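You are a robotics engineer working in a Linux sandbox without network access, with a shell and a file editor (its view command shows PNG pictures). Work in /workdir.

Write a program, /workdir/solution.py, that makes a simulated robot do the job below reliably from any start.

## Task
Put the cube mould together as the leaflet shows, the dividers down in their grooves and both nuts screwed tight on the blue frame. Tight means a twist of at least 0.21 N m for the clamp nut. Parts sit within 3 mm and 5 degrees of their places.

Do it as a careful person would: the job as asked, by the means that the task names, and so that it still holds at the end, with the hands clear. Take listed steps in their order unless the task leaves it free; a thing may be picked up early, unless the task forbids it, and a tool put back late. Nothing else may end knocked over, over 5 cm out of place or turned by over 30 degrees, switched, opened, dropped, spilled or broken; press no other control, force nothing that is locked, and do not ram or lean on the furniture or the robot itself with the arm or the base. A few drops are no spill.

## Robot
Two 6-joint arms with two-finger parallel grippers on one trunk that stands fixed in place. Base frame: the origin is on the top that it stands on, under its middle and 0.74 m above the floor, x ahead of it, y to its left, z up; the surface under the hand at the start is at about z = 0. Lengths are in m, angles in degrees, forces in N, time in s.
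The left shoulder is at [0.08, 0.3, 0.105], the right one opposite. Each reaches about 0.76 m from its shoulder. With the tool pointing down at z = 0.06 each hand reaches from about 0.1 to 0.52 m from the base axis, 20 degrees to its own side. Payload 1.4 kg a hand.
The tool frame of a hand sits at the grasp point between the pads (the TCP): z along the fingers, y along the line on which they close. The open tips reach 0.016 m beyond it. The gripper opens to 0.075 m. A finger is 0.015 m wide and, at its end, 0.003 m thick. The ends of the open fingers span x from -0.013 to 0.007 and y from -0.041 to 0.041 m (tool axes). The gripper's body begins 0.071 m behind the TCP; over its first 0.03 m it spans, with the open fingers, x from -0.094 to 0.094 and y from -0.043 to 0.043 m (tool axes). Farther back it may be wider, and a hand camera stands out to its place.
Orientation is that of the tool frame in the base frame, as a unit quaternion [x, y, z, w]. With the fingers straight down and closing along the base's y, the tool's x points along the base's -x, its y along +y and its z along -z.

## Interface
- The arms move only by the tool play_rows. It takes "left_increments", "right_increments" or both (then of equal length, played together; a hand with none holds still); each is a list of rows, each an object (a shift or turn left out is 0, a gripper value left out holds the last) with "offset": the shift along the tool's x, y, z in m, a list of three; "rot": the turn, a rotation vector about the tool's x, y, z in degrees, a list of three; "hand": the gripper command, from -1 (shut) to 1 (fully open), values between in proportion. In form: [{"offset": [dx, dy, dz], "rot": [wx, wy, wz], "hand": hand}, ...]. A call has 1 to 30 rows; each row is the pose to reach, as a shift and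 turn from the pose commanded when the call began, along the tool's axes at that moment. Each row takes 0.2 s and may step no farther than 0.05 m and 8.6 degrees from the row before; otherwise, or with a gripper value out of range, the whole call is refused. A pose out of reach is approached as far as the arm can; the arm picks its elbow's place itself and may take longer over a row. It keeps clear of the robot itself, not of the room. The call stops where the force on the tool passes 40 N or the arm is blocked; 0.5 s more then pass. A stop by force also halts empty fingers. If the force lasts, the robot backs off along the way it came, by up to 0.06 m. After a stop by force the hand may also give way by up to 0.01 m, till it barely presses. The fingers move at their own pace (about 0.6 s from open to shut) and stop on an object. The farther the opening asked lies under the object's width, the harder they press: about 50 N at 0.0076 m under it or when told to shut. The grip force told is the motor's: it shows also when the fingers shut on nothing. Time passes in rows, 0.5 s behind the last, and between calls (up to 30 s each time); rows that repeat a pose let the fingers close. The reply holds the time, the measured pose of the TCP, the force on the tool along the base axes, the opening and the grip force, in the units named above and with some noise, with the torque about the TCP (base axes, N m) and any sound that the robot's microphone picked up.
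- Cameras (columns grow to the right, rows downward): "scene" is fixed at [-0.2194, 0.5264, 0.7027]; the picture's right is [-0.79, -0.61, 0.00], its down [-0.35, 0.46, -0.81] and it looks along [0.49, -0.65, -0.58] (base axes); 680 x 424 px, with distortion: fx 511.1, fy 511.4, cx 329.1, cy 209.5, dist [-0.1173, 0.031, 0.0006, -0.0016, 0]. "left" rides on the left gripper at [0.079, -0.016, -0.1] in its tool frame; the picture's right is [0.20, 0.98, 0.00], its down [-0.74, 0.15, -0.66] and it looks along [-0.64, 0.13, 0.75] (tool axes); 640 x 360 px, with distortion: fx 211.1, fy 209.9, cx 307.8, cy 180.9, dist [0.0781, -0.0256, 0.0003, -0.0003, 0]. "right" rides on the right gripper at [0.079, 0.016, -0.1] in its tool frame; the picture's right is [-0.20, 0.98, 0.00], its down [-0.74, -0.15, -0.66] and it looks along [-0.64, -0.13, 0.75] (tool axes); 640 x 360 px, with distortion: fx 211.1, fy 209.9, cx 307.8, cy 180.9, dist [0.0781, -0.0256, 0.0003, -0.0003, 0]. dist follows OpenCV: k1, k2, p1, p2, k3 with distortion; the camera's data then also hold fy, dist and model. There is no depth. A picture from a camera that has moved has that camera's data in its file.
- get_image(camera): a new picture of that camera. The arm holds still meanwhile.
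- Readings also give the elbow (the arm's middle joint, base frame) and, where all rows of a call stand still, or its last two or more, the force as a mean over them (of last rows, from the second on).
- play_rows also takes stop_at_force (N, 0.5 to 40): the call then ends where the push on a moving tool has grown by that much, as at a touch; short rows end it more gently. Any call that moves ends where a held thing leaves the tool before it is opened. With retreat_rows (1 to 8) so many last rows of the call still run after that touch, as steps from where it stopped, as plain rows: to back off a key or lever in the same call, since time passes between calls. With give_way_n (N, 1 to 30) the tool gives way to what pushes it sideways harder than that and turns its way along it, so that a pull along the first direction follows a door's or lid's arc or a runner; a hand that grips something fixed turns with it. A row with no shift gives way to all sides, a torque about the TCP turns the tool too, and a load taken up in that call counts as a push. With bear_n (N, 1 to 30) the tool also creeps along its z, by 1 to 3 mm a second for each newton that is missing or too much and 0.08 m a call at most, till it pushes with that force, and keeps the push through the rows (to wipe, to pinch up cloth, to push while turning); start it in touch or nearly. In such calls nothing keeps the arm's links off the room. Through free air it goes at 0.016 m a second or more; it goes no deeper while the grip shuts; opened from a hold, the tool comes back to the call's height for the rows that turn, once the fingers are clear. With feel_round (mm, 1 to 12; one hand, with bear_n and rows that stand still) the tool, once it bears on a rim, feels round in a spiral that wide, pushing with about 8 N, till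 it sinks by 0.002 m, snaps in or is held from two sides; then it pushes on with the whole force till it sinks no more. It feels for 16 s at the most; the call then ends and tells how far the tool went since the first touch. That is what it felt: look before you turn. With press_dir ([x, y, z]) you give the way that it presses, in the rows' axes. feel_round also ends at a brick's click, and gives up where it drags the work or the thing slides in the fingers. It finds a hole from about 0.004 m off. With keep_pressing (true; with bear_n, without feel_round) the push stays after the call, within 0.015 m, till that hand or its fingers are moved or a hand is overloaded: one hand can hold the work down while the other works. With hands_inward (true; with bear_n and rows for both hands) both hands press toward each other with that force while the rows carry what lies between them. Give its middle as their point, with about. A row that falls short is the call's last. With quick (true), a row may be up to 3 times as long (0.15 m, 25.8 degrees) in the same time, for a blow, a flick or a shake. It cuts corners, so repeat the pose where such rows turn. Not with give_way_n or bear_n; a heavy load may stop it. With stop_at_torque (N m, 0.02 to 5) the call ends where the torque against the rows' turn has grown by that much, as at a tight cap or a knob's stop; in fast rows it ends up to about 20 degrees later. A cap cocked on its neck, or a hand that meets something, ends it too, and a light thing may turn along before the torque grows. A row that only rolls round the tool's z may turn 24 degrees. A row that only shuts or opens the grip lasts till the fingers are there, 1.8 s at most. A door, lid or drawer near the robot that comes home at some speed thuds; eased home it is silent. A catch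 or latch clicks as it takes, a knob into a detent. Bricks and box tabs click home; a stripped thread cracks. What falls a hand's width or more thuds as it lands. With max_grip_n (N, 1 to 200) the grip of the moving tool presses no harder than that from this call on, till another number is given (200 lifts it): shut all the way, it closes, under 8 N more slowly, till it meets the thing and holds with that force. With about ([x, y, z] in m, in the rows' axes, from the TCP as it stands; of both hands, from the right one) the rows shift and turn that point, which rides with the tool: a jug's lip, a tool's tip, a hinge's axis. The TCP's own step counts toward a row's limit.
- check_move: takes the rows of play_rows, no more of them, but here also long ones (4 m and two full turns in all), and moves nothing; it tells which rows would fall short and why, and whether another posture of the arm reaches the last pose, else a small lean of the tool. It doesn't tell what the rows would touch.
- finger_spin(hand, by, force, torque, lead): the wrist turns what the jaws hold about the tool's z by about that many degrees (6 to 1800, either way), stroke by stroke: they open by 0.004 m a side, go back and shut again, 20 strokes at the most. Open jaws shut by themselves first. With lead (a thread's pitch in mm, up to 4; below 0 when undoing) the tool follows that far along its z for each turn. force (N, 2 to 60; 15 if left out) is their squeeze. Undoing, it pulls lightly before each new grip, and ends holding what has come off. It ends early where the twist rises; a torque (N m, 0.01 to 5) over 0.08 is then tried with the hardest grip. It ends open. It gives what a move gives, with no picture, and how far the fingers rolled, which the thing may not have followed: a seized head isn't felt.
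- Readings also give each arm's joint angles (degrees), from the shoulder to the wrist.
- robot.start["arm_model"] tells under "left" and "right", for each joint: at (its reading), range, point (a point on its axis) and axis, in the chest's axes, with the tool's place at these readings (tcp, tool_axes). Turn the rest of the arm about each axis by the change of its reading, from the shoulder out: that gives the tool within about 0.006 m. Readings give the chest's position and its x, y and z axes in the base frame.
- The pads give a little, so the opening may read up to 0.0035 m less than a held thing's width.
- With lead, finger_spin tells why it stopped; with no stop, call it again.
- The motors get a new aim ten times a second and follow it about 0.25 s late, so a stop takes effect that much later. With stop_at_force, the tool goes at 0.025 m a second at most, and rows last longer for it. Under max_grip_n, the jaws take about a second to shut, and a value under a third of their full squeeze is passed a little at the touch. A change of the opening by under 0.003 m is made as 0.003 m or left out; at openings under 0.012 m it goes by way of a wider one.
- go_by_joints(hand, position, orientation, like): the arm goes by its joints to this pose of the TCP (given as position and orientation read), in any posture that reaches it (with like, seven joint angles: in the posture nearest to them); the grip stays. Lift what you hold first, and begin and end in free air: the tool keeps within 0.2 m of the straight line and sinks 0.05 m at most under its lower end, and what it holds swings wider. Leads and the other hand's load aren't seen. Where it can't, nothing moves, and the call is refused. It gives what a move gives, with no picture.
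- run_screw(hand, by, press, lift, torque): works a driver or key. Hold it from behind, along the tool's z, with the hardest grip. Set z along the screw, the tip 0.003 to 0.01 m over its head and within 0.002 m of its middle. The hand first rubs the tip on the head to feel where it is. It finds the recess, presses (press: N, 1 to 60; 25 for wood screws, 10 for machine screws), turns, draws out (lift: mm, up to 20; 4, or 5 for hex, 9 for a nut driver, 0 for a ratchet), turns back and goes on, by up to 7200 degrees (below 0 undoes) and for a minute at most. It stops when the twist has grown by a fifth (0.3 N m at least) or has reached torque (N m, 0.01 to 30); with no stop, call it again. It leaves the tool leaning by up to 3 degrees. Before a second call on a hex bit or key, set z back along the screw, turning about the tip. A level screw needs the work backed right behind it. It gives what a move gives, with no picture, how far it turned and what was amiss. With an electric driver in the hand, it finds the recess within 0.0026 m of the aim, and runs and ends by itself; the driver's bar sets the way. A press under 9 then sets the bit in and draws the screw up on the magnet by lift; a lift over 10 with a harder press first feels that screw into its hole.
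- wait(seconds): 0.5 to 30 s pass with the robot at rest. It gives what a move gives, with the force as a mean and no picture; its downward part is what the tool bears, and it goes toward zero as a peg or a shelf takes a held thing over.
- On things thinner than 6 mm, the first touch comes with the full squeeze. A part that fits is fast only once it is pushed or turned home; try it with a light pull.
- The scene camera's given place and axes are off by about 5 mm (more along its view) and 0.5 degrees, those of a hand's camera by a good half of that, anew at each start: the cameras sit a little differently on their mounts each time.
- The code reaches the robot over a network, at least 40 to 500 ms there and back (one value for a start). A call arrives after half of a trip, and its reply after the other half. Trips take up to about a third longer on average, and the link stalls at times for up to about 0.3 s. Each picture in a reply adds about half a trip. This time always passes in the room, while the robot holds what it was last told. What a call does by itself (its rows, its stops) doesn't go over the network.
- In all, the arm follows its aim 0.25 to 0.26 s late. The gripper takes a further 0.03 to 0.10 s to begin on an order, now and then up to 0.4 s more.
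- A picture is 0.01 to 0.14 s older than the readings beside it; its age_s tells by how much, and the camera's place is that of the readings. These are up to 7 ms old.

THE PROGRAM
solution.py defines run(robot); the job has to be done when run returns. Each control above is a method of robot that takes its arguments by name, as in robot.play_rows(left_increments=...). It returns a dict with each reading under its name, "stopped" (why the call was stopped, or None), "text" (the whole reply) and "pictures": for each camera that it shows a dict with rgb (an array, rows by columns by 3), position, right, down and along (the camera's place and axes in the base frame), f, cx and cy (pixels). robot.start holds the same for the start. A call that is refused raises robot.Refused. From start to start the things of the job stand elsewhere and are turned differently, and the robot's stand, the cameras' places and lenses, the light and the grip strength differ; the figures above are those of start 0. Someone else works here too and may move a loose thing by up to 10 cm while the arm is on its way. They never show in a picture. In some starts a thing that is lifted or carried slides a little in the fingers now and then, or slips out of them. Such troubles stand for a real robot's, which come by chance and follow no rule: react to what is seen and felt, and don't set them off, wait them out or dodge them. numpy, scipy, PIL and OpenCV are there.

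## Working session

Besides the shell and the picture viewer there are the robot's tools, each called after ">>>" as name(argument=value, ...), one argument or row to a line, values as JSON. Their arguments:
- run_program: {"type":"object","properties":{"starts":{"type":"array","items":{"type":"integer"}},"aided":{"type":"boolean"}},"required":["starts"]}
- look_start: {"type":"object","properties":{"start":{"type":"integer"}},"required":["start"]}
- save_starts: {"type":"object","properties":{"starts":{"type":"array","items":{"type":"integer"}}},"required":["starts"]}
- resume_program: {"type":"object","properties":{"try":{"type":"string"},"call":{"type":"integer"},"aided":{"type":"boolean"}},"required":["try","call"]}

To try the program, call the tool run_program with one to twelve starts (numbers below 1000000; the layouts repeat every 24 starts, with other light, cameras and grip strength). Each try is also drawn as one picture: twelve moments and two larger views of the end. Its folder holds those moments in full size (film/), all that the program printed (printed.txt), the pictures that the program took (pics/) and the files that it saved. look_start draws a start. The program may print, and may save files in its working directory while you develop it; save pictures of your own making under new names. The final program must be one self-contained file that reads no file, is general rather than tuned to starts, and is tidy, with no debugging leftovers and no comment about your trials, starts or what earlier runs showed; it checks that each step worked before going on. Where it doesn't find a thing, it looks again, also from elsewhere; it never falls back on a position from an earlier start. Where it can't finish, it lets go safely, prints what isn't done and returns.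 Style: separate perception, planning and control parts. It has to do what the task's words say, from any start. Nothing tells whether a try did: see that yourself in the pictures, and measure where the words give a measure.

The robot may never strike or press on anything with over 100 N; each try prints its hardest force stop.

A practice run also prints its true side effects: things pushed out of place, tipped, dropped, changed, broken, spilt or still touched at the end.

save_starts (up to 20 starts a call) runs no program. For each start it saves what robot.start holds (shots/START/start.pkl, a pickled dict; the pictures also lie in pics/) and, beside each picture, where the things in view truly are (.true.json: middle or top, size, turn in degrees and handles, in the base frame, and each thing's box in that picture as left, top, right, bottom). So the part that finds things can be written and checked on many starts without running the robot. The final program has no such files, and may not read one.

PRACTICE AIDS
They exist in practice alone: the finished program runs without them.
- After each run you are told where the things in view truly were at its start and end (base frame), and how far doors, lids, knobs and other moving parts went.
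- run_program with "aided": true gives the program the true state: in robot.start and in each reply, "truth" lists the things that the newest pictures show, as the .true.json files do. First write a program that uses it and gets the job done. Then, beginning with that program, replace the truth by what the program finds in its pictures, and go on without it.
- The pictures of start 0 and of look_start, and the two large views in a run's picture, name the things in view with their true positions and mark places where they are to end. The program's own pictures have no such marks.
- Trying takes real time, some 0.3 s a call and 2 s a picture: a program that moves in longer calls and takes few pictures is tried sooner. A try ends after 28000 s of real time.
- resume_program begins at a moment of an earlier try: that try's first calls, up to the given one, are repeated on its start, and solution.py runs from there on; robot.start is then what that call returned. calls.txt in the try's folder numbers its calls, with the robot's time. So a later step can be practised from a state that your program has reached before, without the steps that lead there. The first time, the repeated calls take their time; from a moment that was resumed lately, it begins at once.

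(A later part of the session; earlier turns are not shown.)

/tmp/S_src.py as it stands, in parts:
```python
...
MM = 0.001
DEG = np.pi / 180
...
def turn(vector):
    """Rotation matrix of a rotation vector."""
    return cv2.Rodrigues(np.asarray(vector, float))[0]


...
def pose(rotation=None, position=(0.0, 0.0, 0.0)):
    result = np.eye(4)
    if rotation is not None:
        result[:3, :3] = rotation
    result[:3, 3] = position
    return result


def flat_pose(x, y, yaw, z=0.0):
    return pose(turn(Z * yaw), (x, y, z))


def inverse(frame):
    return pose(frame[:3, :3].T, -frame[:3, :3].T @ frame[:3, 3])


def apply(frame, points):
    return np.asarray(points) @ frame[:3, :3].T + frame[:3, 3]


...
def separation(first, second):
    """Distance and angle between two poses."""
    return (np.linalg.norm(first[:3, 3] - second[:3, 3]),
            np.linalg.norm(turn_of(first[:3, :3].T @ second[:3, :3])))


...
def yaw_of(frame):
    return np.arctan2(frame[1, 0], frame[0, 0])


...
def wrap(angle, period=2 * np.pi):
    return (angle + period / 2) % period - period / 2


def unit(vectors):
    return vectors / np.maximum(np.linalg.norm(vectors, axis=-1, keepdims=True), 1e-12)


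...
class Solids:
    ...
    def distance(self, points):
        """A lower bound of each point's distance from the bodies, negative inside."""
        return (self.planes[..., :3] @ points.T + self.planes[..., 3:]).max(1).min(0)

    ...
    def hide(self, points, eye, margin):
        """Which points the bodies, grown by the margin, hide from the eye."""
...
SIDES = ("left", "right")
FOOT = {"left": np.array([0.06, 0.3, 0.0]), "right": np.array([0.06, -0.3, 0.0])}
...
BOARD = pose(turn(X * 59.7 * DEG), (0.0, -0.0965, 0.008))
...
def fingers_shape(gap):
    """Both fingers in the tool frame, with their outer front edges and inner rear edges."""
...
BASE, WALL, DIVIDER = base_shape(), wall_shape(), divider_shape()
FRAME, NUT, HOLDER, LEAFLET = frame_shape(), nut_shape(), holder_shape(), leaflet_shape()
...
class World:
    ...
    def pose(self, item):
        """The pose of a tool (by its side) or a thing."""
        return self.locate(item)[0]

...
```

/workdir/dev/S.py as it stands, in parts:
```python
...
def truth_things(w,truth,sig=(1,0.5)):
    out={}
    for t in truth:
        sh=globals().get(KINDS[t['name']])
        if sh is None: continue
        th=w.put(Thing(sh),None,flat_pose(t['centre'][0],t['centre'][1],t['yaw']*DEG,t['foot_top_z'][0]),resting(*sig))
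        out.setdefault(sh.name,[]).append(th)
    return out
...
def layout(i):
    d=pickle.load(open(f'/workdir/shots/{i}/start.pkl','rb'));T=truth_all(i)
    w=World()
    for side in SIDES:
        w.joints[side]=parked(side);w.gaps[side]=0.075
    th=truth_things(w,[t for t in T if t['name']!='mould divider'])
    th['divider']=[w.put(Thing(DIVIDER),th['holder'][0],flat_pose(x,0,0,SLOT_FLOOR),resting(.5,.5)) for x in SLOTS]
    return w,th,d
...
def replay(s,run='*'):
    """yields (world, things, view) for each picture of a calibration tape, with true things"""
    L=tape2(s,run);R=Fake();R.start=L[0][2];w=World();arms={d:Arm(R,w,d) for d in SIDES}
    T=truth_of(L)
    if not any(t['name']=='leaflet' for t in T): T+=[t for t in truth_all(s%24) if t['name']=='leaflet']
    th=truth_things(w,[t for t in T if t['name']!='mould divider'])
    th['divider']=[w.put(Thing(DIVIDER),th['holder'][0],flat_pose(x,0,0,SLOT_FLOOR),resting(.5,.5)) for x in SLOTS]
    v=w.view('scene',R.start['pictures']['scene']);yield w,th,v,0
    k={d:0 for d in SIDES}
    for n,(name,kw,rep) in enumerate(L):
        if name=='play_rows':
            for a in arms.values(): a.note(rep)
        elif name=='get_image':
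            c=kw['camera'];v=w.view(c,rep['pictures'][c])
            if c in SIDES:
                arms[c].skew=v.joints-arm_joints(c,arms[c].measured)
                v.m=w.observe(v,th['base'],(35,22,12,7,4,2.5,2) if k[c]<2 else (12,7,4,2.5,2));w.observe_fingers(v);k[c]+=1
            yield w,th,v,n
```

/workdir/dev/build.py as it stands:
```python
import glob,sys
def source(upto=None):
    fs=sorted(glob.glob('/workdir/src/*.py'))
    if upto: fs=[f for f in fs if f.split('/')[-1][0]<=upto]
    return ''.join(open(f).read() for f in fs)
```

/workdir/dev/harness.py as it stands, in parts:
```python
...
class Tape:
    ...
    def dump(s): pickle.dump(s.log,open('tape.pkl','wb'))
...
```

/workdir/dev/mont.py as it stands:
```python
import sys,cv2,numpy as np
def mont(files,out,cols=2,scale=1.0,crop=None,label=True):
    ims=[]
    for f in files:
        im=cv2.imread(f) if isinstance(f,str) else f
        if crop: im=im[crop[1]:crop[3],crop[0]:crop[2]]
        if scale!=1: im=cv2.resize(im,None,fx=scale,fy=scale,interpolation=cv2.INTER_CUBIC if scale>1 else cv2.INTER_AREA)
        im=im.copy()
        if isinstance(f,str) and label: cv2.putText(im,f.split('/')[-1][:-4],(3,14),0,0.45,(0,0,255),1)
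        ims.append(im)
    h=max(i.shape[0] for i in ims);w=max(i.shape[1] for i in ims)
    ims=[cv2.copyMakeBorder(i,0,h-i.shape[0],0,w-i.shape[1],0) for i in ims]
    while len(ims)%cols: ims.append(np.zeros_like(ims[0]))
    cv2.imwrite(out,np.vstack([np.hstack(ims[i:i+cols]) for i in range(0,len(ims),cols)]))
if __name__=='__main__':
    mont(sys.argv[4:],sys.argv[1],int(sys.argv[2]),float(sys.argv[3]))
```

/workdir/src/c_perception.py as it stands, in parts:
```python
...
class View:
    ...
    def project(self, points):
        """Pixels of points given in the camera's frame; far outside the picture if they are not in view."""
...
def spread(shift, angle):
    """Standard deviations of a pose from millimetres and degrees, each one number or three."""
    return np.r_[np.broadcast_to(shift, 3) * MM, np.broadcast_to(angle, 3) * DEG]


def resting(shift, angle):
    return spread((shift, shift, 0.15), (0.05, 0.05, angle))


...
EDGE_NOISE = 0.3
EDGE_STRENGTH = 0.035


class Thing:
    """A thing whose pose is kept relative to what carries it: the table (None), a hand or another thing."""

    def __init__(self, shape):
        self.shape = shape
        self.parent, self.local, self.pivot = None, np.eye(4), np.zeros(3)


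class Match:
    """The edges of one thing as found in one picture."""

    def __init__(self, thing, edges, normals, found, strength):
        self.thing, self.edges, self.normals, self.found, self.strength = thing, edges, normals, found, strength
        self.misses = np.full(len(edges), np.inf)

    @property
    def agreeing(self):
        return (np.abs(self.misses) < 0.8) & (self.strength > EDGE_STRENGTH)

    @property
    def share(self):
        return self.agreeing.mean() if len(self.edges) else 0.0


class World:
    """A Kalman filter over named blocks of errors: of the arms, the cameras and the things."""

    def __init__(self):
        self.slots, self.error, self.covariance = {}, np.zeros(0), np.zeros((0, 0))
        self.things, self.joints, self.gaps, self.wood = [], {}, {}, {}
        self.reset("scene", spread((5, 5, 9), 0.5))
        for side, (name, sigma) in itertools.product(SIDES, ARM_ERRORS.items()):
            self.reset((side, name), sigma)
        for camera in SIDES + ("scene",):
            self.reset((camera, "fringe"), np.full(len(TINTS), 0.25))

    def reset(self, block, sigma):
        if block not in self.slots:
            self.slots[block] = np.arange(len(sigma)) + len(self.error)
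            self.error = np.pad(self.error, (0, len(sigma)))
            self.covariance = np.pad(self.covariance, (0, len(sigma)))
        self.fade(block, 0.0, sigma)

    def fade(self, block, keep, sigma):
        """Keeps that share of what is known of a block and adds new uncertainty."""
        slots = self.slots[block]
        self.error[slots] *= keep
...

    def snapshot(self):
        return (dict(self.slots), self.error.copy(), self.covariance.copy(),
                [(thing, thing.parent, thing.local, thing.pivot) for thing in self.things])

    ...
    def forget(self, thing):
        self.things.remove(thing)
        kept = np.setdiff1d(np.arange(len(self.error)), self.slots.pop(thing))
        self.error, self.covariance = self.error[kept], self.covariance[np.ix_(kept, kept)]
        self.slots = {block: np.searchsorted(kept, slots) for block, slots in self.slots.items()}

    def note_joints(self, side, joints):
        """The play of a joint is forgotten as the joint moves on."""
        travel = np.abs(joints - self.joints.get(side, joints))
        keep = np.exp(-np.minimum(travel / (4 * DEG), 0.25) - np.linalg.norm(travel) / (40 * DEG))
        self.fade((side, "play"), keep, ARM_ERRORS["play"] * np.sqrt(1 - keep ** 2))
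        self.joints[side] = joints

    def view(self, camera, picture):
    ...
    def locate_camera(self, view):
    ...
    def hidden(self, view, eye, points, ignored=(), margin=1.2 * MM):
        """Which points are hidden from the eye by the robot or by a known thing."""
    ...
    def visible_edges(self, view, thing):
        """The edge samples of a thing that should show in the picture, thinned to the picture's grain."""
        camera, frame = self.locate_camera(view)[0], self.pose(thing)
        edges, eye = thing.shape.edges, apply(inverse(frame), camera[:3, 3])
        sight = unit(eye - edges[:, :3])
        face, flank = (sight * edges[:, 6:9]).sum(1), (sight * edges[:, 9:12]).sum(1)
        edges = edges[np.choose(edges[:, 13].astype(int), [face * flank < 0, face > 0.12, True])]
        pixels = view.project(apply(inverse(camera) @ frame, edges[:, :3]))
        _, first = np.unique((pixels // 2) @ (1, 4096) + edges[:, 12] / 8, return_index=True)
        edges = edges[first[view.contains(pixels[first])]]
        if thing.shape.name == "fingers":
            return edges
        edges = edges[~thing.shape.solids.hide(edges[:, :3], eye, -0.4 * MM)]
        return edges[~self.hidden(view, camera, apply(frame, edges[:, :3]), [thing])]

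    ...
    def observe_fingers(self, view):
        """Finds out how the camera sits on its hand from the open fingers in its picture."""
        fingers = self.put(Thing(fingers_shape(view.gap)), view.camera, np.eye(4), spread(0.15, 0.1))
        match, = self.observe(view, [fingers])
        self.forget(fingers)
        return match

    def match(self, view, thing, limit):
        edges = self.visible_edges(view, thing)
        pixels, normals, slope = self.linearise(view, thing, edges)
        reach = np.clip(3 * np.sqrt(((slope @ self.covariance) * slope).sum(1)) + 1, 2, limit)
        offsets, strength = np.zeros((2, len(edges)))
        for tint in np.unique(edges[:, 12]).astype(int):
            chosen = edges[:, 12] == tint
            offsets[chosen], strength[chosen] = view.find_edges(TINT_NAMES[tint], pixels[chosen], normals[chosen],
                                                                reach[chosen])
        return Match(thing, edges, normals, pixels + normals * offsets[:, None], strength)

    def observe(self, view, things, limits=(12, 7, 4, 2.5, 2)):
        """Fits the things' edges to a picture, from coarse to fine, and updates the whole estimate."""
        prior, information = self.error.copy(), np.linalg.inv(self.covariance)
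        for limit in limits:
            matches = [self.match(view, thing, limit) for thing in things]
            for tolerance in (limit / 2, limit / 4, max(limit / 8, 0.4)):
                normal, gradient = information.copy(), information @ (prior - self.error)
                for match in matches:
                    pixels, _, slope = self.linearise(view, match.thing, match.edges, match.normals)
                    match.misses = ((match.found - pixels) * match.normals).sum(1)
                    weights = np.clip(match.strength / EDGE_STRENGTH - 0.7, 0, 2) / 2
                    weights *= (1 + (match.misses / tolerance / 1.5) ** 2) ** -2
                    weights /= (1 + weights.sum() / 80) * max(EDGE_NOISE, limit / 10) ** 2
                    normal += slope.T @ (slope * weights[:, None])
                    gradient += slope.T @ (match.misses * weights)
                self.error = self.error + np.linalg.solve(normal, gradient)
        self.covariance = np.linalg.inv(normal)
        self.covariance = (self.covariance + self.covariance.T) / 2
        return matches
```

```bash
cd /workdir; grep -v "look " runs/016_start7/printed.txt | cut -c1-150 | awk 'NR>4' | head -95; cat runs/016_start7/*.txt | grep -i -E "crack|click|sound" | head; ls runs/016_start7
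```

```text
[19]   in hand [-0.25  0.1   0.25] [-0.04  0.45 -0.01]
[24]    work 0 [1.09] [ 0.57  0.15  9.1   0.58 -0.36 -0.24] [ 1.6 -1.9  5.8]
[26]    work 1 [-9.58] [-0.01  0.01 -1.56 -0.05  0.04 -0.36] [-1.6 -0.8 -0.7]
[27] down 1 [  0.12   0.54 -11.27  -0.06   0.04  -0.36] [1.2 0.1 5.3]
[30] nut z 81.96 61.98 (0.09, 77.0, [[0.062, 0.074]])
[30] span 244
[35] forth 244 [-1.43  0.3  -1.45  0.38] [-1.  -1.4  1. ] 0.1 0.0288
[37] nut z 80.48 62.02 (0.089, -166.0, [[0.062, 0.074]])
[42] forth 244 [-1.56  0.25 -1.18 -0.37] [ 0.3 -0.7  0.4] 0.05 0.0284
[44] nut z 79.63 62.02 (0.088, -49.0, [[0.062, 0.074]])
[49] forth 244 [-1.01  0.37 -1.22  0.08] [-2.8 -0.6 -2.2] 0.06 0.0288
[51] nut z 78.73 62.02 (0.087, 66.0, [[0.062, 0.074]])
[55] the right arm was stopped: stopped in row 28 (right hand): the torque grew by the amount asked; the commanded pose is now the measured one
[55] forth 164 [-1.51 -1.2  -0.74 -0.52] [-0.6 -0.1 -0.1] -0.03 0.0284
[56] aim-measured [ 0.02 -0.32 -0.01 -0.   -0.    0.11]
[57] nut z 78.24 62.06 (0.086, -98.0, [[0.062, 0.074]])
[67] left zero [-0.62  0.72 -0.43  1.66  3.31 -4.1 ]
[67] pick nut left 0 0.0
[74]   shut 0.0288 [-0.43 -0.19  1.04  0.3  -0.03 -0.11] [ 1.1  0.9 -0.6]
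[75]   lifted 0.0288 sag [ 0.26 -2.16  0.94] [-0.35  0.08 -0.26] [-0.7 -0.5 -0.8] [-0.01  0.    0.  ]
[77]   in hand [-0.17 -0.12  0.12] [0.   0.42 0.01]
[83]    work 0 [-6.99] [ 0.52 -0.1   1.06 -0.27 -0.03  0.3 ] [ 0.8  0.  -0.1]
[84] down 0 [  0.79  -0.57 -12.29  -0.54  -0.23   0.27] [ 2.1 -1.1  3.1]
[87] nut z 81.42 62.17 (0.09, -173.0, [[0.062, 0.074]])
[87] span 240
[92] forth 240 [-2.96 -0.73  1.44 -0.22] [ 0.6 -2.   0.2] 0.04 0.0288
[94] nut z 80.67 62.16 (0.089, -54.0, [[0.062, 0.074]])
[99] forth 240 [-3.16 -0.28  2.09 -0.09] [ 1.  -3.   0.7] 0.08 0.0284
[101] nut z 79.74 62.17 (0.088, 65.0, [[0.062, 0.074]])
[106] forth 240 [-3.57 -0.32  2.29 -0.28] [ 0.4 -3.1  0.5] 0.02 0.0284
[108] nut z 79.06 62.19 (0.087, -174.0, [[0.062, 0.074]])
[113] forth 240 [-5.04 -0.03  1.56 -0.39] [-0.8 -4.1  0.4] 0.05 0.0288
[115] nut z 78.33 62.2 (0.086, -54.0, [[0.062, 0.074]])
[120] forth 240 [-4.33 -0.17  1.87 -0.65] [ 0.1 -1.1  0. ] 0.06 0.0284
[122] nut z 77.53 62.21 (0.085, 64.0, [[0.062, 0.074]])
[127] forth 240 [-3.79 -0.17  1.74 -0.45] [ 0.1 -2.6  0.7] 0.01 0.0288
[129] nut z 76.7 62.22 (0.085, -175.0, [[0.062, 0.074]])
[134] forth 240 [-4.01 -0.12  2.07 -0.35] [-1.1 -1.2  1.1] 0.05 0.0288
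[136] nut z 76.32 62.23 (0.084, -54.0, [[0.062, 0.074]])
[141] forth 240 [-2.76 -0.15  1.61 -0.65] [-0.4 -2.  -0.3] 0.05 0.0284
[143] nut z 76.01 62.24 (0.083, 64.0, [[0.062, 0.074]])
[148] forth 240 [-4.19  0.12  1.39 -0.33] [ 0.  -1.6  1.2] 0.04 0.0284
[150] nut z 75.17 62.25 (0.082, -174.0, [[0.062, 0.074]])
[154] the left arm was stopped: stopped in row 4 (left hand): the torque grew by the amount asked; the commanded pose is now the measured one
[154] forth 4 [-4.56  0.45  1.49  1.36] [-0.3 -0.4  1.1] -0.02 0.0288
[155] aim-measured [ 0.12  0.07  0.01 -0.1  -0.06  0.25]
[156] nut z 73.32 62.3 (0.082, -180.0, [[0.062, 0.074]])
[158] MARK
[162] nut z 77.0 62.48 (0.086, -98.0, [[0.062, 0.074]])
[172] forth 244 [-0.35 -0.94  1.01 -1.07] [ 0.3 -0.7  0.4] 0.14 0.0288
[174] nut z 77.56 62.49 (0.086, 19.0, [[0.062, 0.074]])
[179] forth 244 [ 0.32  0.03  0.55 -0.81] [1.1 0.  0.5] 0.08 0.0288
[181] nut z 76.87 62.49 (0.085, 135.0, [[0.062, 0.074]])
[186] forth 244 [-0.16  0.45  0.47 -0.56] [-1.6  1.6  0.1] 0.08 0.0288
[188] nut z 76.2 62.5 (0.084, -107.0, [[0.062, 0.074]])
[193] forth 244 [ 0.32 -0.17  0.21 -1.14] [1.4 0.1 0.8] 0.08 0.0288
[195] nut z 75.42 62.51 (0.083, 12.0, [[0.062, 0.074]])
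[200] forth 244 [ 1.27 -0.37  0.17 -1.38] [-1.4 -1.1  1.6] 0.07 0.0288
[202] nut z 74.6 62.52 (0.082, 131.0, [[0.062, 0.074]])
[207] forth 244 [-2.44 -0.23 -0.11 -1.73] [-0.4 -2.2  1.8] 0.19 0.0284
[209] nut z 74.54 62.53 (0.082, 40.0, [[0.062, 0.074]])
[214] forth 244 [-2.65 -0.46 -0.08 -1.99] [ 0.  -1.9  1.2] 0.21 0.0284
[216] nut z 74.4 62.53 (0.082, 38.0, [[0.062, 0.074]])
[221] the right arm was stopped: stopped in row 2 (right hand): the torque grew by the amount asked; the commanded pose is now the measured one
[221] forth 208 [-4.25 -0.9  -0.25 -0.97] [0.4 0.4 0. ] -0.06 0.0284
[222] aim-measured [-0.25 -0.16 -0.    0.    0.    0.  ]
[223] nut z 74.57 62.52 (0.082, 37.0, [[0.062, 0.074]])
[226] tighten 4 [ 1.68  0.57 -0.54] windup 1.5 [-1.6 -1.3 -0.3] 0.11 0.0288 
[228] tighten 8 [1.5  0.33 0.1 ] windup 2.25 [ 0.1 -0.2 -0.5] 0.23 0.0284 (0.082, 37.0, [[0.062, 0.074]])
[229] tighten 12 [1.24 0.2  0.11] windup 3.33 [-1.1  0.1  0.9] 0.31 0.0284 
[231] tighten 16 [ 0.91  0.45 -0.26] windup 3.92 [-2.5 -1.1 -0.2] 0.52 0.0284 (0.082, 36.0, [[0.062, 0.074]])
[232] tighten 20 [ 1.04  0.27 -0.38] windup 3.55 [-2.2 -0.3 -0.2] 0.39 0.0288 
[234] tighten 24 [ 0.01  0.02 -0.27] windup 3.36 [-1.2 -0.4  0. ] 0.33 0.0288 (0.082, 36.0, [[0.062, 0.074]])
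[235] tighten 28 [-0.85 -0.02 -0.17] windup 2.65 [-2.   0.  -0.4] 0.25 0.0284 
[237] tighten 32 [-1.81  0.28 -0.34] windup 2.99 [-1.2  0.   0.6] 0.29 0.0284 (0.082, 36.0, [[0.062, 0.074]])
[238] tighten 36 [-2.13  0.12 -0.31] windup 3.32 [-1.   0.9 -0.8] 0.34 0.0284 
[240] tighten 40 [-2.36 -0.1  -0.2 ] windup 4.09 [-2.5  1.2 -0.2] 0.41 0.0288 (0.082, 35.0, [[0.062, 0.074]])
[241] tighten 44 [-1.87 -0.17 -0.09] windup 3.52 [-1.6  0.6 -1.2] 0.37 0.0288 
[243] tighten 48 [-1.52 -0.13 -0.58] windup 3.04 [-0.8  0.8 -1. ] 0.28 0.0288 (0.082, 35.0, [[0.062, 0.074]])
[244] tighten 52 [-2.14 -0.03 -0.43] windup 2.2 [-1.5  1.7 -0.2] 0.2 0.0284 
[246] tighten 56 [-2.8  -0.08 -0.32] windup 2.58 [0.1 1.2 0.5] 0.22 0.0284 (0.082, 35.0, [[0.062, 0.074]])
[247] tighten 60 [-2.4  -0.18 -0.42] windup 3.87 [-2.2 -0.5  0.4] 0.56 0.0284 
[249] tighten 64 [-2.57 -0.56 -0.52] windup 4.31 [-0.2  0.7 -0.1] 0.48 0.0284 (0.082, 34.0, [[0.062, 0.074]])
[252] nut z 73.98 62.61 (0.082, 34.0, [[0.062, 0.074]])
[257] nut z 73.75 62.62 (0.082, -180.0, [[0.062, 0.074]])
[264] tighten 4 [ 0.89 -0.58  0.44] windup 2.25 [-2.6  0.7  0.1] 0.13 0.0288 
[266] tighten 8 [ 0.61 -0.1   0.14] windup 2.55 [-2.2  1.6 -0.1] 0.2 0.0288 (0.082, 175.0, [[0.062, 0.074]])
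[267] tighten 12 [ 0.68 -0.12  0.1 ] windup 2.91 [-0.7  0.9 -0.1] 0.2 0.0288 
[269] tighten 16 [ 0.39 -0.38  0.06] windup 2.91 [-1.1  0.3 -0.3] 0.24 0.0288 (0.082, 168.0, [[0.062, 0.074]])
[270] tighten 20 [ 0.01 -0.36 -0.04] windup 3.0 [-1.4  0.2  0.3] 0.25 0.0288 
[272] tighten 24 [-0.66 -0.24  0.18] windup 2.4 [-0.3  0.6  0.3] 0.18 0.0284 (0.082, 167.0, [[0.062, 0.074]])
[273] tighten 28 [-1.6  -0.31  0.16] windup 2.88 [ 2.3 -1.5  1.3] 0.24 0.0284 
[275] tighten 32 [-1.29 -0.53  0.  ] windup 3.64 [ 0.3 -1.6  0.1] 0.3 0.0284 (0.082, 165.0, [[0.062, 0.074]])
[276] tighten 36 [-1.23 -0.52  0.09] windup 3.73 [-0.4 -1.5  0.9] 0.36 0.0284 
[278] tighten 40 [-1.1  -0.5  -0.06] windup 4.14 [ 0.6  0.4 -0.5] 0.42 0.0284 (0.082, 159.0, [[0.062, 0.074]])
calls.txt
film
film.png
pics
printed.txt
solution.py
tape.pkl
```

```bash
cd /workdir; grep -v "look " runs/009_start7/printed.txt | cut -c1-130 | sed -n 3,62p; cat > /tmp/c.py <<'E'
exec(open('/workdir/dev/S.py').read())
P={};D=[]
for i in range(24):
    w,th,d=layout(i)
    for k,v in th.items():
        for t in v: P.setdefault(k,[]).append(w.pose(t)[:2,3])
    if 'leaflet' in th:
        lf=th['leaflet'][0];F=inverse(w.pose(lf))
        D.append([min(LEAFLET.solids.distance(apply(F,[FOOT[s]+Z*z]))[0] for s in SIDES) for z in (0.05,0.17)])
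for k,v in P.items():
    v=np.array(v);r=np.min([np.linalg.norm(v-FOOT[s][:2],axis=1) for s in SIDES],0);print(k,len(v),v.min(0),v.max(0),'r',r.min().round(2),r.max().round(2))
print(np.sort(D,0)[:6].T)
E
python3 /tmp/c.py
```

```text
[22] pick wall left 12 0.4
[29]   shut 0.0158 [ 0.22  0.29 -0.01 -0.02 -0.09 -0.01] [2.1 0.3 1.4]
[30]   lifted 0.0158 sag [ 4.05 -0.97 11.07] [-0.2  -1.73 -0.16] [ 0.  -0.1 -4.6] [-0.01 -0.03  0.04]
[32]   in hand [ 0.27  0.05 -0.48] [ 0.03  0.13 -0.05]
[37]   seated [ 0.11 -0.12 -0.08  1.17 -1.02 -0.01] [ 1.5 -2.5  3. ]
[41]   placed [ 0.08  0.05  0.07  0.   -0.02 -0.12]
[41] pick wall left 0 0.0
[47]   shut 0.0158 [ 0.35 -0.41 -0.46  0.27 -0.03  0.02] [ 0.1 -1.1  1.2]
[48]   lifted 0.0158 sag [ 1.52 -0.86  5.1 ] [-0.04 -0.68 -0.13] [-0.1 -0.2 -4.2] [0.05 0.01 0.02]
[50]   in hand [ 0.77  0.02 -1.07] [0.02 0.1  0.14]
[55]   seated [ 0.61 -0.    0.05 -0.74  0.69 -0.19] [ 2.6 -5.9  4.7]
[59]   placed [ 0.16  0.03 -0.12  0.05 -0.    0.15]
[59] pick divider right 12 0.4
[65]   shut 0.0058 [ 0.6  -0.13 -0.75  0.1   0.08 -0.16] [0.1 0.5 1.5]
[66]   lifted 0.0058 sag [ 1.54 -0.11  3.06] [ 0.06 -0.52  0.12] [-0.1 -0.3 -1.1] [ 0.02 -0.01 -0.01]
[68]   in hand [-0.06  0.03  0.56] [ 0.44 -0.7  -0.37]
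[73]    work 0 [-7.19] [ 0.17  0.65 -0.26  0.27  0.07  0.02] [ 0.9  1.2 -1.4]
[75]    work 0 [-8.86 -3.46] [ 0.77  3.61  2.55  1.44  0.09 -0.15] [-0.8 -0.3 -1.8]
[75] RESULT divider 0 0
[82]    work 0 [-4.55] [ 0.32  0.9   2.31  0.1   0.07 -0.01] [ 0.   0.9 -0.4]
[84]    work 0 [-8.52 -3.3 ] [ 0.43  3.19  2.83  1.26  0.05 -0.07] [ 0.8  0.6 -0.9]
[84] RESULT divider 0 0
[90]    work 0 [-4.89] [-0.34  0.22  2.06  0.01  0.31  0.13] [ 1.6  0.6 -0.1]
[92]    work 0 [-7.7  -2.35] [0.13 2.67 3.75 1.39 0.3  0.11] [-0.7 -1.5 -2.1]
[92] RESULT divider 0 0
[94]   seated [-0.17  0.9  -0.75  1.12  0.37  0.22] [-0.8 -1.8  2.4]
[98]   placed [ 0.12 -0.    0.03  0.12  0.16 -0.8 ]
[98] pick divider right 0 0.7
[105]   shut 0.0058 [ 0.07  0.26  0.14 -0.02 -0.21  0.02] [0.2 0.1 1.6]
[106]   lifted 0.0058 sag [ 0.54 -0.15  2.98] [ 0.09 -0.24  0.03] [ 0.6 -0.1 -2.2] [ 0.02 -0.05 -0.01]
[108]   in hand [ 0.06 -0.19  0.26] [ 0.32 -1.11  0.07]
[113]    work 0 [-5.81] [ 0.25  0.52  1.23  0.32  0.14 -0.07] [ 0.9  0.1 -1.2]
[115]    work 0 [-9.23 -4.08] [1.02 3.02 2.12 1.18 0.09 0.03] [ 1.1  2.9 -0.1]
[115] RESULT divider 0 0
[122]    work 0 [-5.47] [-0.19  1.19  1.36  0.15  0.05  0.05] [ 0.7  1.1 -1.8]
[124]    work 0 [-7.92 -2.38] [ 0.5   2.67  3.66  1.58  0.22 -0.08] [-0.8 -0.2 -1.1]
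[124] RESULT divider 0 0
[129]    work 0 [-5.54] [-0.25 -0.04  0.95 -1.05  0.16  0.27] [ 0.9  0.9 -1.4]
[131]    work 0 [-9.9  -5.43] [0.27 1.43 1.23 0.5  0.21 0.13] [-0.8 -0.4 -0.9]
[131] RESULT divider 0 0
[133]   seated [-0.16  1.03 -0.32  0.36  0.27 -0.11] [2.  1.2 3.3]
[137]   placed [-0.06  0.   -0.01  0.04 -0.08 -0.34]
[137] pick divider right 0 1.0
[144]   shut 0.0058 [ 1.41 -1.44 -0.51  0.01  0.09 -0.12] [1.1 0.9 0.9]
[145]   lifted 0.0058 sag [ 0.26 -0.72  3.09] [-0.01 -0.23 -0.08] [-0.3  1.  -1.5] [ 0.01 -0.04 -0.01]
[147]   in hand [ 0.6  -0.1  -0.42] [-0.36 -0.78  0.06]
[151]    work 0 [-5.2] [-0.33  0.11  1.85  0.08 -0.03 -0.37] [ 0.8  0.7 -1.3]
[153]    work 0 [-11.25  -5.98] [ 0.02  1.91  0.26  1.31 -0.07 -0.41] [-1.4 -0.2 -1.5]
[153] RESULT divider 0 0
[159]    work 0 [-5.38] [ 0.15 -0.03  1.57 -0.19  0.36  0.1 ] [ 1.3  0.3 -0.6]
[161]    work 0 [-10.28  -5.37] [-0.06  1.5   1.09  0.94  0.05 -0.14] [-0.7 -1.  -1.5]
[161] RESULT divider 0 0
[167]    work 0 [-5.72] [-0.61  0.08  1.42  0.25 -0.16 -0.19] [ 0.5 -0.7 -0.8]
[169]    work 0 [-10.15  -5.03] [ 0.02  1.83  1.3   1.15 -0.33 -0.24] [-0.5 -0.2 -2.8]
[169] RESULT divider 0 0
[171]   seated [ 0.87  1.73  0.14  1.12 -0.03 -0.28] [3.1 3.5 3.9]
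[175]   placed [ 0.22  0.    0.05 -0.02  0.3   0.11]
[175] pick divider right 0 0.5
[182]   shut 0.0058 [-0.14 -0.38  0.1  -0.03 -0.11 -0.  ] [0.  0.  0.9]
[183]   lifted 0.0058 sag [0.19 0.34 2.79] [ 0.01 -0.2   0.02] [ 0.   1.6 -2.5] [ 0.   -0.02 -0.02]
base 24 [ 0.183 -0.324] [0.395 0.221] r 0.16 0.39
wall 48 [ 0.05  -0.181] [0.707 0.543] r 0.16 0.65
frame 24 [ 0.202 -0.646] [ 0.642 -0.123] r 0.23 0.59
nut 48 [ 0.091 -0.294] [0.586 0.409] r 0.09 0.53
leaflet 21 [ 0.533 -0.259] [0.606 0.147] r 0.51 0.6
holder 24 [ 0.16  -0.555] [0.438 0.048] r 0.16 0.42
divider 96 [ 0.1231 -0.6084] [0.4795 0.097 ] r 0.13 0.48
[[0.3097 0.3257 0.3519 0.3772 0.3802 0.391 ]
 [0.3097 0.3257 0.3856 0.4074 0.4099 0.4193]]
```

```bash
cd /workdir; python3 - <<'E'
s=open('src/c_perception.py').read()
s=s.replace('''    def __init__(self, shape):
        self.shape = shape
        self.parent, self.local, self.pivot = None, np.eye(4), np.zeros(3)
''','''    def __init__(self, shape):
        self.shape = shape
        self.parent, self.local, self.pivot, self.lost = None, np.eye(4), np.zeros(3), True

    @property
    def root(self):
        """The thing that this one sits in, or else itself."""
        return self.parent.root if isinstance(self.parent, Thing) else self
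''')
s=s.replace('''        self.things, self.joints, self.gaps, self.wood = [], {}, {}, {}
''','''        self.listed, self.joints, self.gaps, self.wood = [], {}, {}, {}
        self.fingers = Thing(None)
        self.reset(self.fingers, spread(1, 1))
''')
a=s.index("    def snapshot(self):");b=s.index("    def note_joints")
s=s[:a]+'''    @property
    def things(self):
        """The things whose places are known."""
        return [thing for thing in self.listed if not thing.root.lost]

    def family(self, thing):
        return [member for member in self.listed if member.root is thing]

    def add(self, shape):
        """Lists a thing that has yet to be found."""
        self.listed.append(Thing(shape))
        self.reset(self.listed[-1], spread(1, 1))
        return self.listed[-1]

    def put(self, thing, parent, local, sigma):
        """Notes anew where a thing is, relative to its parent."""
        thing.parent, thing.local, thing.lost = parent, local, False
        thing.pivot = np.zeros(3) if parent in SIDES else apply(local, thing.shape.solids.centre) * (1, 1, 0)
        thing.pivot[2] = 0 if parent in SIDES else apply(local, thing.shape.solids.corners)[:, 2].min()
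        self.reset(thing, sigma)
        return thing

    def snapshot(self):
        return self.error.copy(), self.covariance.copy(), [dict(vars(thing)) for thing in self.listed]

    def restore(self, snapshot):
        self.error, self.covariance = snapshot[0].copy(), snapshot[1].copy()
        for thing, state in zip(self.listed, snapshot[2]):
            vars(thing).update(state)

'''+s[b:]
s=s.replace('''        fingers = self.put(Thing(fingers_shape(view.gap)), view.camera, np.eye(4), spread(0.15, 0.1))
        match, = self.observe(view, [fingers])
        self.forget(fingers)
        return match
''','''        self.fingers.shape = fingers_shape(view.gap)
        self.observe(view, [self.put(self.fingers, view.camera, np.eye(4), spread(0.15, 0.1))])
''')
s=s.replace('''if thing.shape.name == "fingers":''','''if thing is self.fingers:''')
s=s.replace('''        return Match(thing, edges, normals, pixels + normals * offsets[:, None], strength)
''','''        return Match(thing, edges, normals, pixels + normals * offsets[:, None], strength, reach)
''')
s=s.replace('''    def __init__(self, thing, edges, normals, found, strength):
        self.thing, self.edges, self.normals, self.found, self.strength = thing, edges, normals, found, strength
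        self.misses = np.full(len(edges), np.inf)
''','''    def __init__(self, thing, edges, normals, found, strength, reach):
        self.thing, self.edges, self.normals, self.found, self.strength = thing, edges, normals, found, strength
        self.reach, self.misses = reach, np.full(len(edges), np.inf)
''')
s=s.replace('''    def observe(self, view, things, limits=(12, 7, 4, 2.5, 2)):''','''    def observe(self, view, things, widest=12):''')
s=s.replace('''        for limit in limits:
            matches''','''        for limit in [limit for limit in SEARCH_STEPS if limit <= widest]:
            matches''')
s=s.replace('''EDGE_STRENGTH = 0.035
''','''EDGE_STRENGTH = 0.035
SEARCH_STEPS = (35, 22, 12, 7, 4, 2.5, 2)
''')
s=s.replace("Match(thing, edges, normals, pixels + normals * offsets[:, None], strength, reach)","Match(thing, edges, normals, pixels + normals * offsets[:, None], strength)")
s=s.replace("found, strength, reach):","found, strength):").replace("self.reach, self.misses = reach, np.full(len(edges), np.inf)","self.misses = np.full(len(edges), np.inf)")
open('src/c_perception.py','w').write(s)
E
cat > src/d_search.py <<'E'
# ======================================================================================
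# Perception: finding things on the table
# ======================================================================================

CELL = 4 * MM
WOOD, DARK, LIGHT, BLUE, BRASS = 1, 2, 4, 8, 16
COLOURS = {BASE: DARK, FRAME: BLUE, HOLDER: DARK, WALL: LIGHT, NUT: DARK, DIVIDER: BRASS}
TABLE_X, TABLE_Y = np.arange(-0.24, 1.0, CELL), np.arange(-0.92, 0.88, CELL)
GOOD_SCORE = 0.4


def lattice(xs, ys):
    return np.stack(np.meshgrid(xs, ys, indexing="ij"), axis=-1).reshape(-1, 2)


def some(points, count):
    return points[np.random.default_rng(0).permutation(len(points))[:count]]


class Probes:
    """Points (x, y) at which certain colours should show.

    They lie at a height. Probes beside a thing face outward, and lie on the table where they face the eye.
    """

    def __init__(self, points, height, colours, outward=None):
        self.points, self.height, self.colours, self.outward = points, height, colours, outward


class Pattern:
    """How a thing that rests in a certain way looks: probes on it, and probes on the bare table round it."""

    def __init__(self, rest, yaws, on, around):
        self.rest, self.yaws, self.parts = rest, np.array(yaws) * DEG, (on, around)


@functools.cache
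def resting_pattern(shape, rolled=(0, 0), load_colours=0):
    """The pattern of a thing that lies turned by these degrees about x and y, with others on it."""
    rotation = turn(np.array([*rolled, 0]) * DEG)
    rest = pose(rotation, -rotation @ shape.solids.centre * (1, 1, 0) - Z * (shape.solids.corners @ rotation[2]).min())
    bodies = sorted((apply(rest, body) for body in shape.solids.bodies), key=lambda body: -body[:, 2].max())
    corners = np.vstack(bodies)
    low, high = corners.min(0) - 0.014, corners.max(0) + 0.014
    points = lattice(np.arange(low[0], high[0], 2 * MM), np.arange(low[1], high[1], 2 * MM))
    (outside, tops, edge_tops, facing) = np.full(len(points), np.inf), *np.zeros((3, len(points)))
    for body in bodies:
        sides = ConvexHull(body[:, :2]).equations
        distances = points @ sides[:, :2].T + sides[:, 2]
        distance, top = distances.max(1), round(body[:, 2].max(), 3)
        tops[(distance < -4.5 * MM) & (outside > 0)] = top
        nearer = distance < outside - 1e-6
        edge_tops[nearer] = top
        facing[nearer] = (np.arctan2(sides[:, 1], sides[:, 0]) / (45 * DEG)).round()[distances.argmax(1)][nearer] % 8
        outside = np.minimum(outside, distance)
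    inner, ring = some(np.flatnonzero(tops), 60), some(np.flatnonzero((outside > 5 * MM) & (outside < 12 * MM)), 60)
    on = [Probes(points[inner[tops[inner] == top]], top, COLOURS[shape] | load_colours) for top in set(tops[inner])]
    around = [Probes(points[ring[(edge_tops[ring] == top) & (facing[ring] == way)]], top, WOOD | load_colours,
                     way * 45 * DEG) for top, way in set(zip(edge_tops[ring], facing[ring]))]
    return Pattern(rest, [0] if shape is NUT and not any(rolled) else range(0, 180, 3), on, around)


@functools.cache
def leaflet_pattern():
    def row(xs, up, colours):
        points = apply(BOARD, [(x, up, 0) for x in xs])
        return Probes(points[:, :2], points[0, 2], colours)
    across, picture = np.linspace(-0.2, 0.2, 11), np.linspace(0.07, 0.185, 10)
    paper = [row(across, 0.01, LIGHT), row(across[[0, 1, 2, 3, 5, 6, 10]], 0.128, LIGHT), row(across[6:], 0.275, LIGHT)]
    ink = [row(picture, 0.042, DARK | BLUE), row(picture, 0.08, DARK | BLUE),
           row(np.linspace(-0.06, 0.03, 8), 0.07, DARK | BLUE), row(np.linspace(-0.175, -0.115, 5), 0.185, DARK)]
    return Pattern(np.eye(4), range(0, 360, 3), paper + ink, [Probes(lattice(across, (-0.108, -0.118)), 0.0, WOOD)])


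class Overview:
    """A picture laid out over the table, without the parts that the robot and the known things hide."""

    def __init__(self, world, view):
        self.view, self.eye, self.maps = view, world.locate_camera(view)[0], {}
        colours = cv2.GaussianBlur(view.colours, (0, 0), 0.6)
        light = colours.mean(2)
        cool = (colours[..., 2] - colours[..., 0]) / (light + 0.05)
        self.kinds = np.select([cool > 0.8, cool < -0.3, light < 0.36, cool < 0.18, light < 0.7],
                               [BLUE, BRASS, DARK, WOOD, DARK], LIGHT)
        pixels = lattice(np.arange(1, view.size[0], 3.0), np.arange(1, view.size[1], 3.0))
        rays = view.rays(pixels) @ self.eye[:3, :3].T
        points = self.eye[:3, 3] + rays * self.eye[2, 3] / np.maximum(-rays[:, 2:], 0.05)
        clear = ~world.hidden(view, self.eye, points, margin=3 * MM) & (-unit(rays)[:, 2] > 0.25)
        clear = clear.reshape(len(np.unique(pixels[:, 0])), -1).T
        self.clear = cv2.resize(clear.astype(np.float32), tuple(view.size))

    def sample(self, image, cells, height=0.0):
        """What an image holds at these cells (rows, columns, x and y) of a level plane."""
        points = np.c_[cells.reshape(-1, 2), np.full(cells.size // 2, height)]
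        pixels = self.view.project(apply(inverse(self.eye), points)).astype(np.float32)
        return cv2.remap(image, pixels.reshape(cells.shape), None, cv2.INTER_LINEAR)

    def evidence(self, height, colours, outward=None):
        """A map of the table: 1 where these colours show, negative where others do, and 0 where nothing does."""
        key = height, colours, outward
        if key not in self.maps and outward is None:
            image = np.where(self.kinds & colours, 1, -1.5).astype(np.float32) * self.clear
            self.maps[key] = self.sample(image, lattice(TABLE_X, TABLE_Y).reshape(len(TABLE_X), -1, 2), height)
        elif key not in self.maps:
            x, y = np.cos(outward * DEG), np.sin(outward * DEG)
            beyond = (TABLE_X[:, None] - self.eye[0, 3]) * x + (TABLE_Y - self.eye[1, 3]) * y > 0
            self.maps[key] = np.where(beyond, self.evidence(height, colours), self.evidence(0.0, colours))
        return self.maps[key]

    def places(self, pattern, count=3):
        """The scores and the poses at which a pattern fits best."""
        border = int(max(np.hypot(*probes.points.T).max() for part in pattern.parts for probes in part) / CELL) + 2
        rows, columns = len(TABLE_X) - 2 * border, len(TABLE_Y) - 2 * border
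        best, yaws = np.zeros((2, rows, columns), np.float32)
        for yaw in pattern.yaws:
            score = np.ones_like(best)
            for part in pattern.parts:
                total = np.zeros_like(best)
                for probes in part:
                    outward = None if probes.outward is None else round((probes.outward + yaw) / DEG / 15) % 24 * 15
                    evidence = self.evidence(probes.height, probes.colours, outward)
                    for row, column in (probes.points @ turn(Z * yaw)[:2, :2].T / CELL).round().astype(int) + border:
                        total += evidence[row:row + rows, column:column + columns]
                score *= np.maximum(total, 0) / sum(len(probes.points) for probes in part)
            yaws[score > best] = yaw
            best = np.maximum(best, score)
        for _ in range(count):
            row, column = np.unravel_index(best.argmax(), best.shape)
            if best[row, column] < GOOD_SCORE ** 2:
                break
            yield (np.sqrt(best[row, column]),
                   flat_pose(TABLE_X[row + border], TABLE_Y[column + border], yaws[row, column]) @ pattern.rest)
            best[max(row - 3, 0):row + 4, max(column - 3, 0):column + 4] = 0


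def pattern_of(world, thing):
    if thing.shape is LEAFLET:
        return leaflet_pattern()
    return resting_pattern(thing.shape, (0, 0), sum({COLOURS[member.shape] for member in world.family(thing)[1:]}))
E
python3 - <<'E'
s=open('/workdir/dev/S.py').read()
s=s.replace("th=w.put(Thing(sh),None","th=w.put(w.add(sh),None").replace("w.put(Thing(DIVIDER)","w.put(w.add(DIVIDER)").replace("(35,22,12,7,4,2.5,2) if k[c]<2 else (12,7,4,2.5,2)","35 if k[c]<2 else 12")
open('/workdir/dev/S.py','w').write(s)
E
cat > /tmp/a.py <<'E'
exec(open('/workdir/dev/S.py').read())
cv2.setNumThreads(1)
R=[];order=[LEAFLET,BASE,FRAME,HOLDER,WALL,NUT]
for s in range(int(sys.argv[1]),int(sys.argv[2])):
    for w,th,v,n in replay(s):
        if v.camera!='scene' and n%2 and n>14: continue
        S0=w.snapshot();true={t:w.pose(t) for t in w.listed}
        for shape in order:
            w.restore(S0);before=order[:order.index(shape)]
            for t in w.listed:
                if t.parent is None and t.shape not in before: t.lost=True
            t=th[shape.name][0];t0=time.time();C=list(Overview(w,v).places(pattern_of(w,t),3 if len(th[shape.name])==1 else 5));dt=time.time()-t0;S1=w.snapshot()
            for rank,(sc,P) in enumerate(C):
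                w.restore(S1);w.put(t,None,P,resting(40,15))
                dist=np.linalg.norm(w.locate_camera(v)[0][:3,3]-P[:3,3])
                ms=w.observe(v,w.family(t),max(7,0.014*v.focal[0]/dist));Q=w.pose(t)
                def err(P):
                    u=min(th[shape.name],key=lambda u:np.linalg.norm(true[u][:2,3]-P[:2,3]))
                    return np.linalg.norm(true[u][:2,3]-P[:2,3])/MM,abs(wrap(yaw_of(P)-yaw_of(true[u]),np.pi*(2 if shape is LEAFLET else 1))/DEG*(shape is not NUT)),th[shape.name].index(u)
                R.append(dict(s=s,n=n,cam=v.camera,k=shape.name,rank=rank,sc=sc,e0=err(P),e=err(Q),share=ms[0].share,N=len(ms[0].edges),fam=sum(m.agreeing.sum() for m in ms)/max(1,sum(len(m.edges) for m in ms)),dt=dt,P=Q,dist=dist,moved=separation(P,Q)))
        w.restore(S0)
pickle.dump(R,open(f'/tmp/R{sys.argv[1]}.pkl','wb'))
E
export OMP_NUM_THREADS=1 OPENBLAS_NUM_THREADS=1; (time python3 /tmp/a.py 24 36) 2>&1 | tail -5 & python3 /tmp/a.py 36 48; wait
```

```text
real	4m10.887s
user	4m1.586s
sys	0m7.409s
```

```bash
cd /workdir; cat > /tmp/b.py <<'E'
import pickle,numpy as np
np.set_printoptions(precision=2,suppress=True,linewidth=170)
R=pickle.load(open('/tmp/R24.pkl','rb'))+pickle.load(open('/tmp/R36.pkl','rb'))
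for k in ('leaflet','base','frame','holder','wall','nut'):
  for sc in (True,False):
    r=[x for x in R if x['k']==k and (x['cam']=='scene')==sc]
    ok=lambda x:x['e'][0]<(25 if k!='leaflet' else 40) and x['e'][1]<4
    G={}
    for x in r:
        if ok(x): G.setdefault((x['s'],x['n'],x['e'][2]),x)
    g=list(G.values());bad=[x for x in r if not ok(x)]
    print(k,'scene' if sc else 'hand',len(g),'things',len({(x['s'],x['e'][2]) for x in g}),'share',np.percentile([x['share'] for x in g],[0,5,25,50]),'sc',np.percentile([x['sc'] for x in g],[0,25,50]),'N',np.percentile([x['N'] for x in g],[0,10,50]),'t',np.mean([x['dt'] for x in r]).round(2))
    print('    bad',len(bad),[(x['s'],x['n'],round(float(x['sc']),2),round(float(x['share']),2),x['N'],int(x['e'][0]),int(x['e'][1])) for x in sorted(bad,key=lambda x:-x['share'])[:6]])
E
python3 /tmp/b.py
```

```text
leaflet scene 41 things 22 share [0.82 0.92 0.95 0.99] sc [0.41 0.74 0.92] N [ 33.  60. 115.] t 0.39
    bad 8 [(36, 0, 0.58, 0.61, 72, 769, 94), (36, 5, 0.52, 0.53, 99, 718, 89), (36, 0, 0.55, 0.51, 96, 710, 93), (36, 5, 0.46, 0.51, 102, 723, 89), (36, 0, 0.56, 0.49, 85, 693, 93), (28, 0, 0.47, 0.0, 0, 670, 93)]
leaflet hand 112 things 23 share [0.45 0.84 0.97 1.  ] sc [0.41 0.48 0.56] N [36. 60. 91.] t 0.38
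    bad 63 [(41, 18, 0.48, 0.96, 51, 12, 4), (41, 18, 0.47, 0.96, 51, 13, 4), (41, 18, 0.5, 0.94, 54, 20, 4), (30, 7, 0.57, 0.7, 88, 58, 0), (43, 20, 0.43, 0.65, 54, 74, 0), (46, 13, 0.43, 0.58, 111, 43, 0)]
base scene 38 things 21 share [0.97 0.98 1.   1.  ] sc [0.5  0.87 0.98] N [ 54.   91.  125.5] t 0.31
    bad 15 [(26, 5, 0.81, 0.95, 149, 39, 0), (26, 0, 0.83, 0.94, 136, 39, 0), (46, 5, 0.7, 0.84, 139, 34, 0), (40, 5, 0.69, 0.81, 107, 37, 0), (36, 0, 0.69, 0.78, 128, 39, 0), (43, 5, 0.69, 0.72, 150, 28, 0)]
base hand 156 things 23 share [0.41 0.8  0.99 1.  ] sc [0.46 0.89 0.93] N [119.  162.5 184. ] t 0.29
    bad 45 [(27, 13, 0.68, 0.75, 156, 29, 0), (42, 9, 0.77, 0.72, 169, 25, 0), (27, 11, 0.64, 0.7, 171, 25, 0), (41, 7, 0.71, 0.7, 181, 27, 0), (29, 16, 0.49, 0.69, 175, 29, 0), (25, 20, 0.63, 0.68, 187, 27, 0)]
frame scene 32 things 18 share [0.84 0.93 0.97 0.99] sc [0.45 0.69 0.8 ] N [ 83.  116.7 172.5] t 0.32
    bad 2 [(29, 5, 0.69, 0.99, 146, 25, 0), (29, 5, 0.45, 0.98, 147, 26, 1)]
frame hand 62 things 20 share [0.72 0.82 0.91 0.97] sc [0.41 0.5  0.62] N [ 96.  122.1 193. ] t 0.32
    bad 1 [(46, 9, 0.42, 0.76, 263, 34, 0)]
holder scene 30 things 17 share [0.57 0.92 0.98 1.  ] sc [0.53 0.71 0.86] N [17.  25.4 53.5] t 0.33
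    bad 64 [(33, 0, 0.96, 1.0, 60, 25, 0), (33, 0, 0.81, 1.0, 58, 26, 0), (28, 5, 0.82, 0.91, 34, 25, 1), (33, 5, 0.94, 0.83, 53, 28, 0), (33, 5, 0.81, 0.83, 53, 28, 0), (33, 5, 0.72, 0.83, 53, 29, 0)]
holder hand 56 things 21 share [0.05 0.39 0.96 0.99] sc [0.44 0.74 0.92] N [21.  34.  57.5] t 0.35
    bad 127 [(32, 20, 0.4, 0.78, 37, 932, 88), (27, 11, 0.73, 0.78, 32, 43, 0), (32, 18, 0.44, 0.74, 47, 748, 0), (41, 13, 0.45, 0.7, 20, 45, 0), (47, 18, 0.89, 0.66, 76, 44, 0), (41, 16, 0.48, 0.62, 60, 33, 0)]
wall scene 64 things 40 share [0.6  0.81 0.85 0.9 ] sc [0.49 0.79 0.87] N [ 45.   75.3 105.5] t 0.38
    bad 83 [(25, 0, 0.79, 0.95, 85, 31, 1), (25, 5, 0.55, 0.85, 78, 30, 1), (25, 0, 0.61, 0.81, 81, 30, 0), (35, 5, 0.47, 0.78, 50, 25, 0), (46, 5, 0.68, 0.74, 128, 26, 0), (27, 0, 0.73, 0.74, 126, 52, 0)]
wall hand 65 things 27 share [0.46 0.63 0.74 0.8 ] sc [0.4  0.57 0.77] N [ 60.   72.8 134. ] t 0.37
    bad 348 [(42, 22, 0.64, 0.85, 73, 34, 1), (26, 7, 0.57, 0.78, 124, 54, 0), (33, 20, 0.47, 0.76, 117, 34, 0), (41, 11, 0.46, 0.76, 133, 525, 75), (39, 22, 0.68, 0.73, 148, 26, 0), (41, 11, 0.5, 0.73, 148, 526, 75)]
nut scene 68 things 40 share [1. 1. 1. 1.] sc [0.41 0.96 1.  ] N [ 9.  14.7 19. ] t 0.11
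    bad 54 [(25, 0, 0.56, 1.0, 14, 27, 0), (25, 0, 0.51, 1.0, 6, 344, 0), (25, 5, 0.49, 1.0, 5, 341, 0), (25, 5, 0.48, 1.0, 6, 303, 0), (28, 5, 0.48, 1.0, 10, 566, 0), (36, 0, 0.56, 1.0, 8, 414, 0)]
nut hand 155 things 37 share [0.17 0.4  0.88 1.  ] sc [0.42 0.83 0.99] N [12.  18.4 32. ] t 0.12
    bad 36 [(37, 14, 0.63, 0.63, 19, 532, 0), (36, 20, 0.53, 0.53, 19, 515, 0), (37, 14, 0.57, 0.53, 19, 530, 0), (32, 20, 0.45, 0.47, 17, 252, 0), (28, 18, 0.43, 0.44, 16, 281, 0), (34, 13, 0.56, 0.42, 40, 26, 0)]
```

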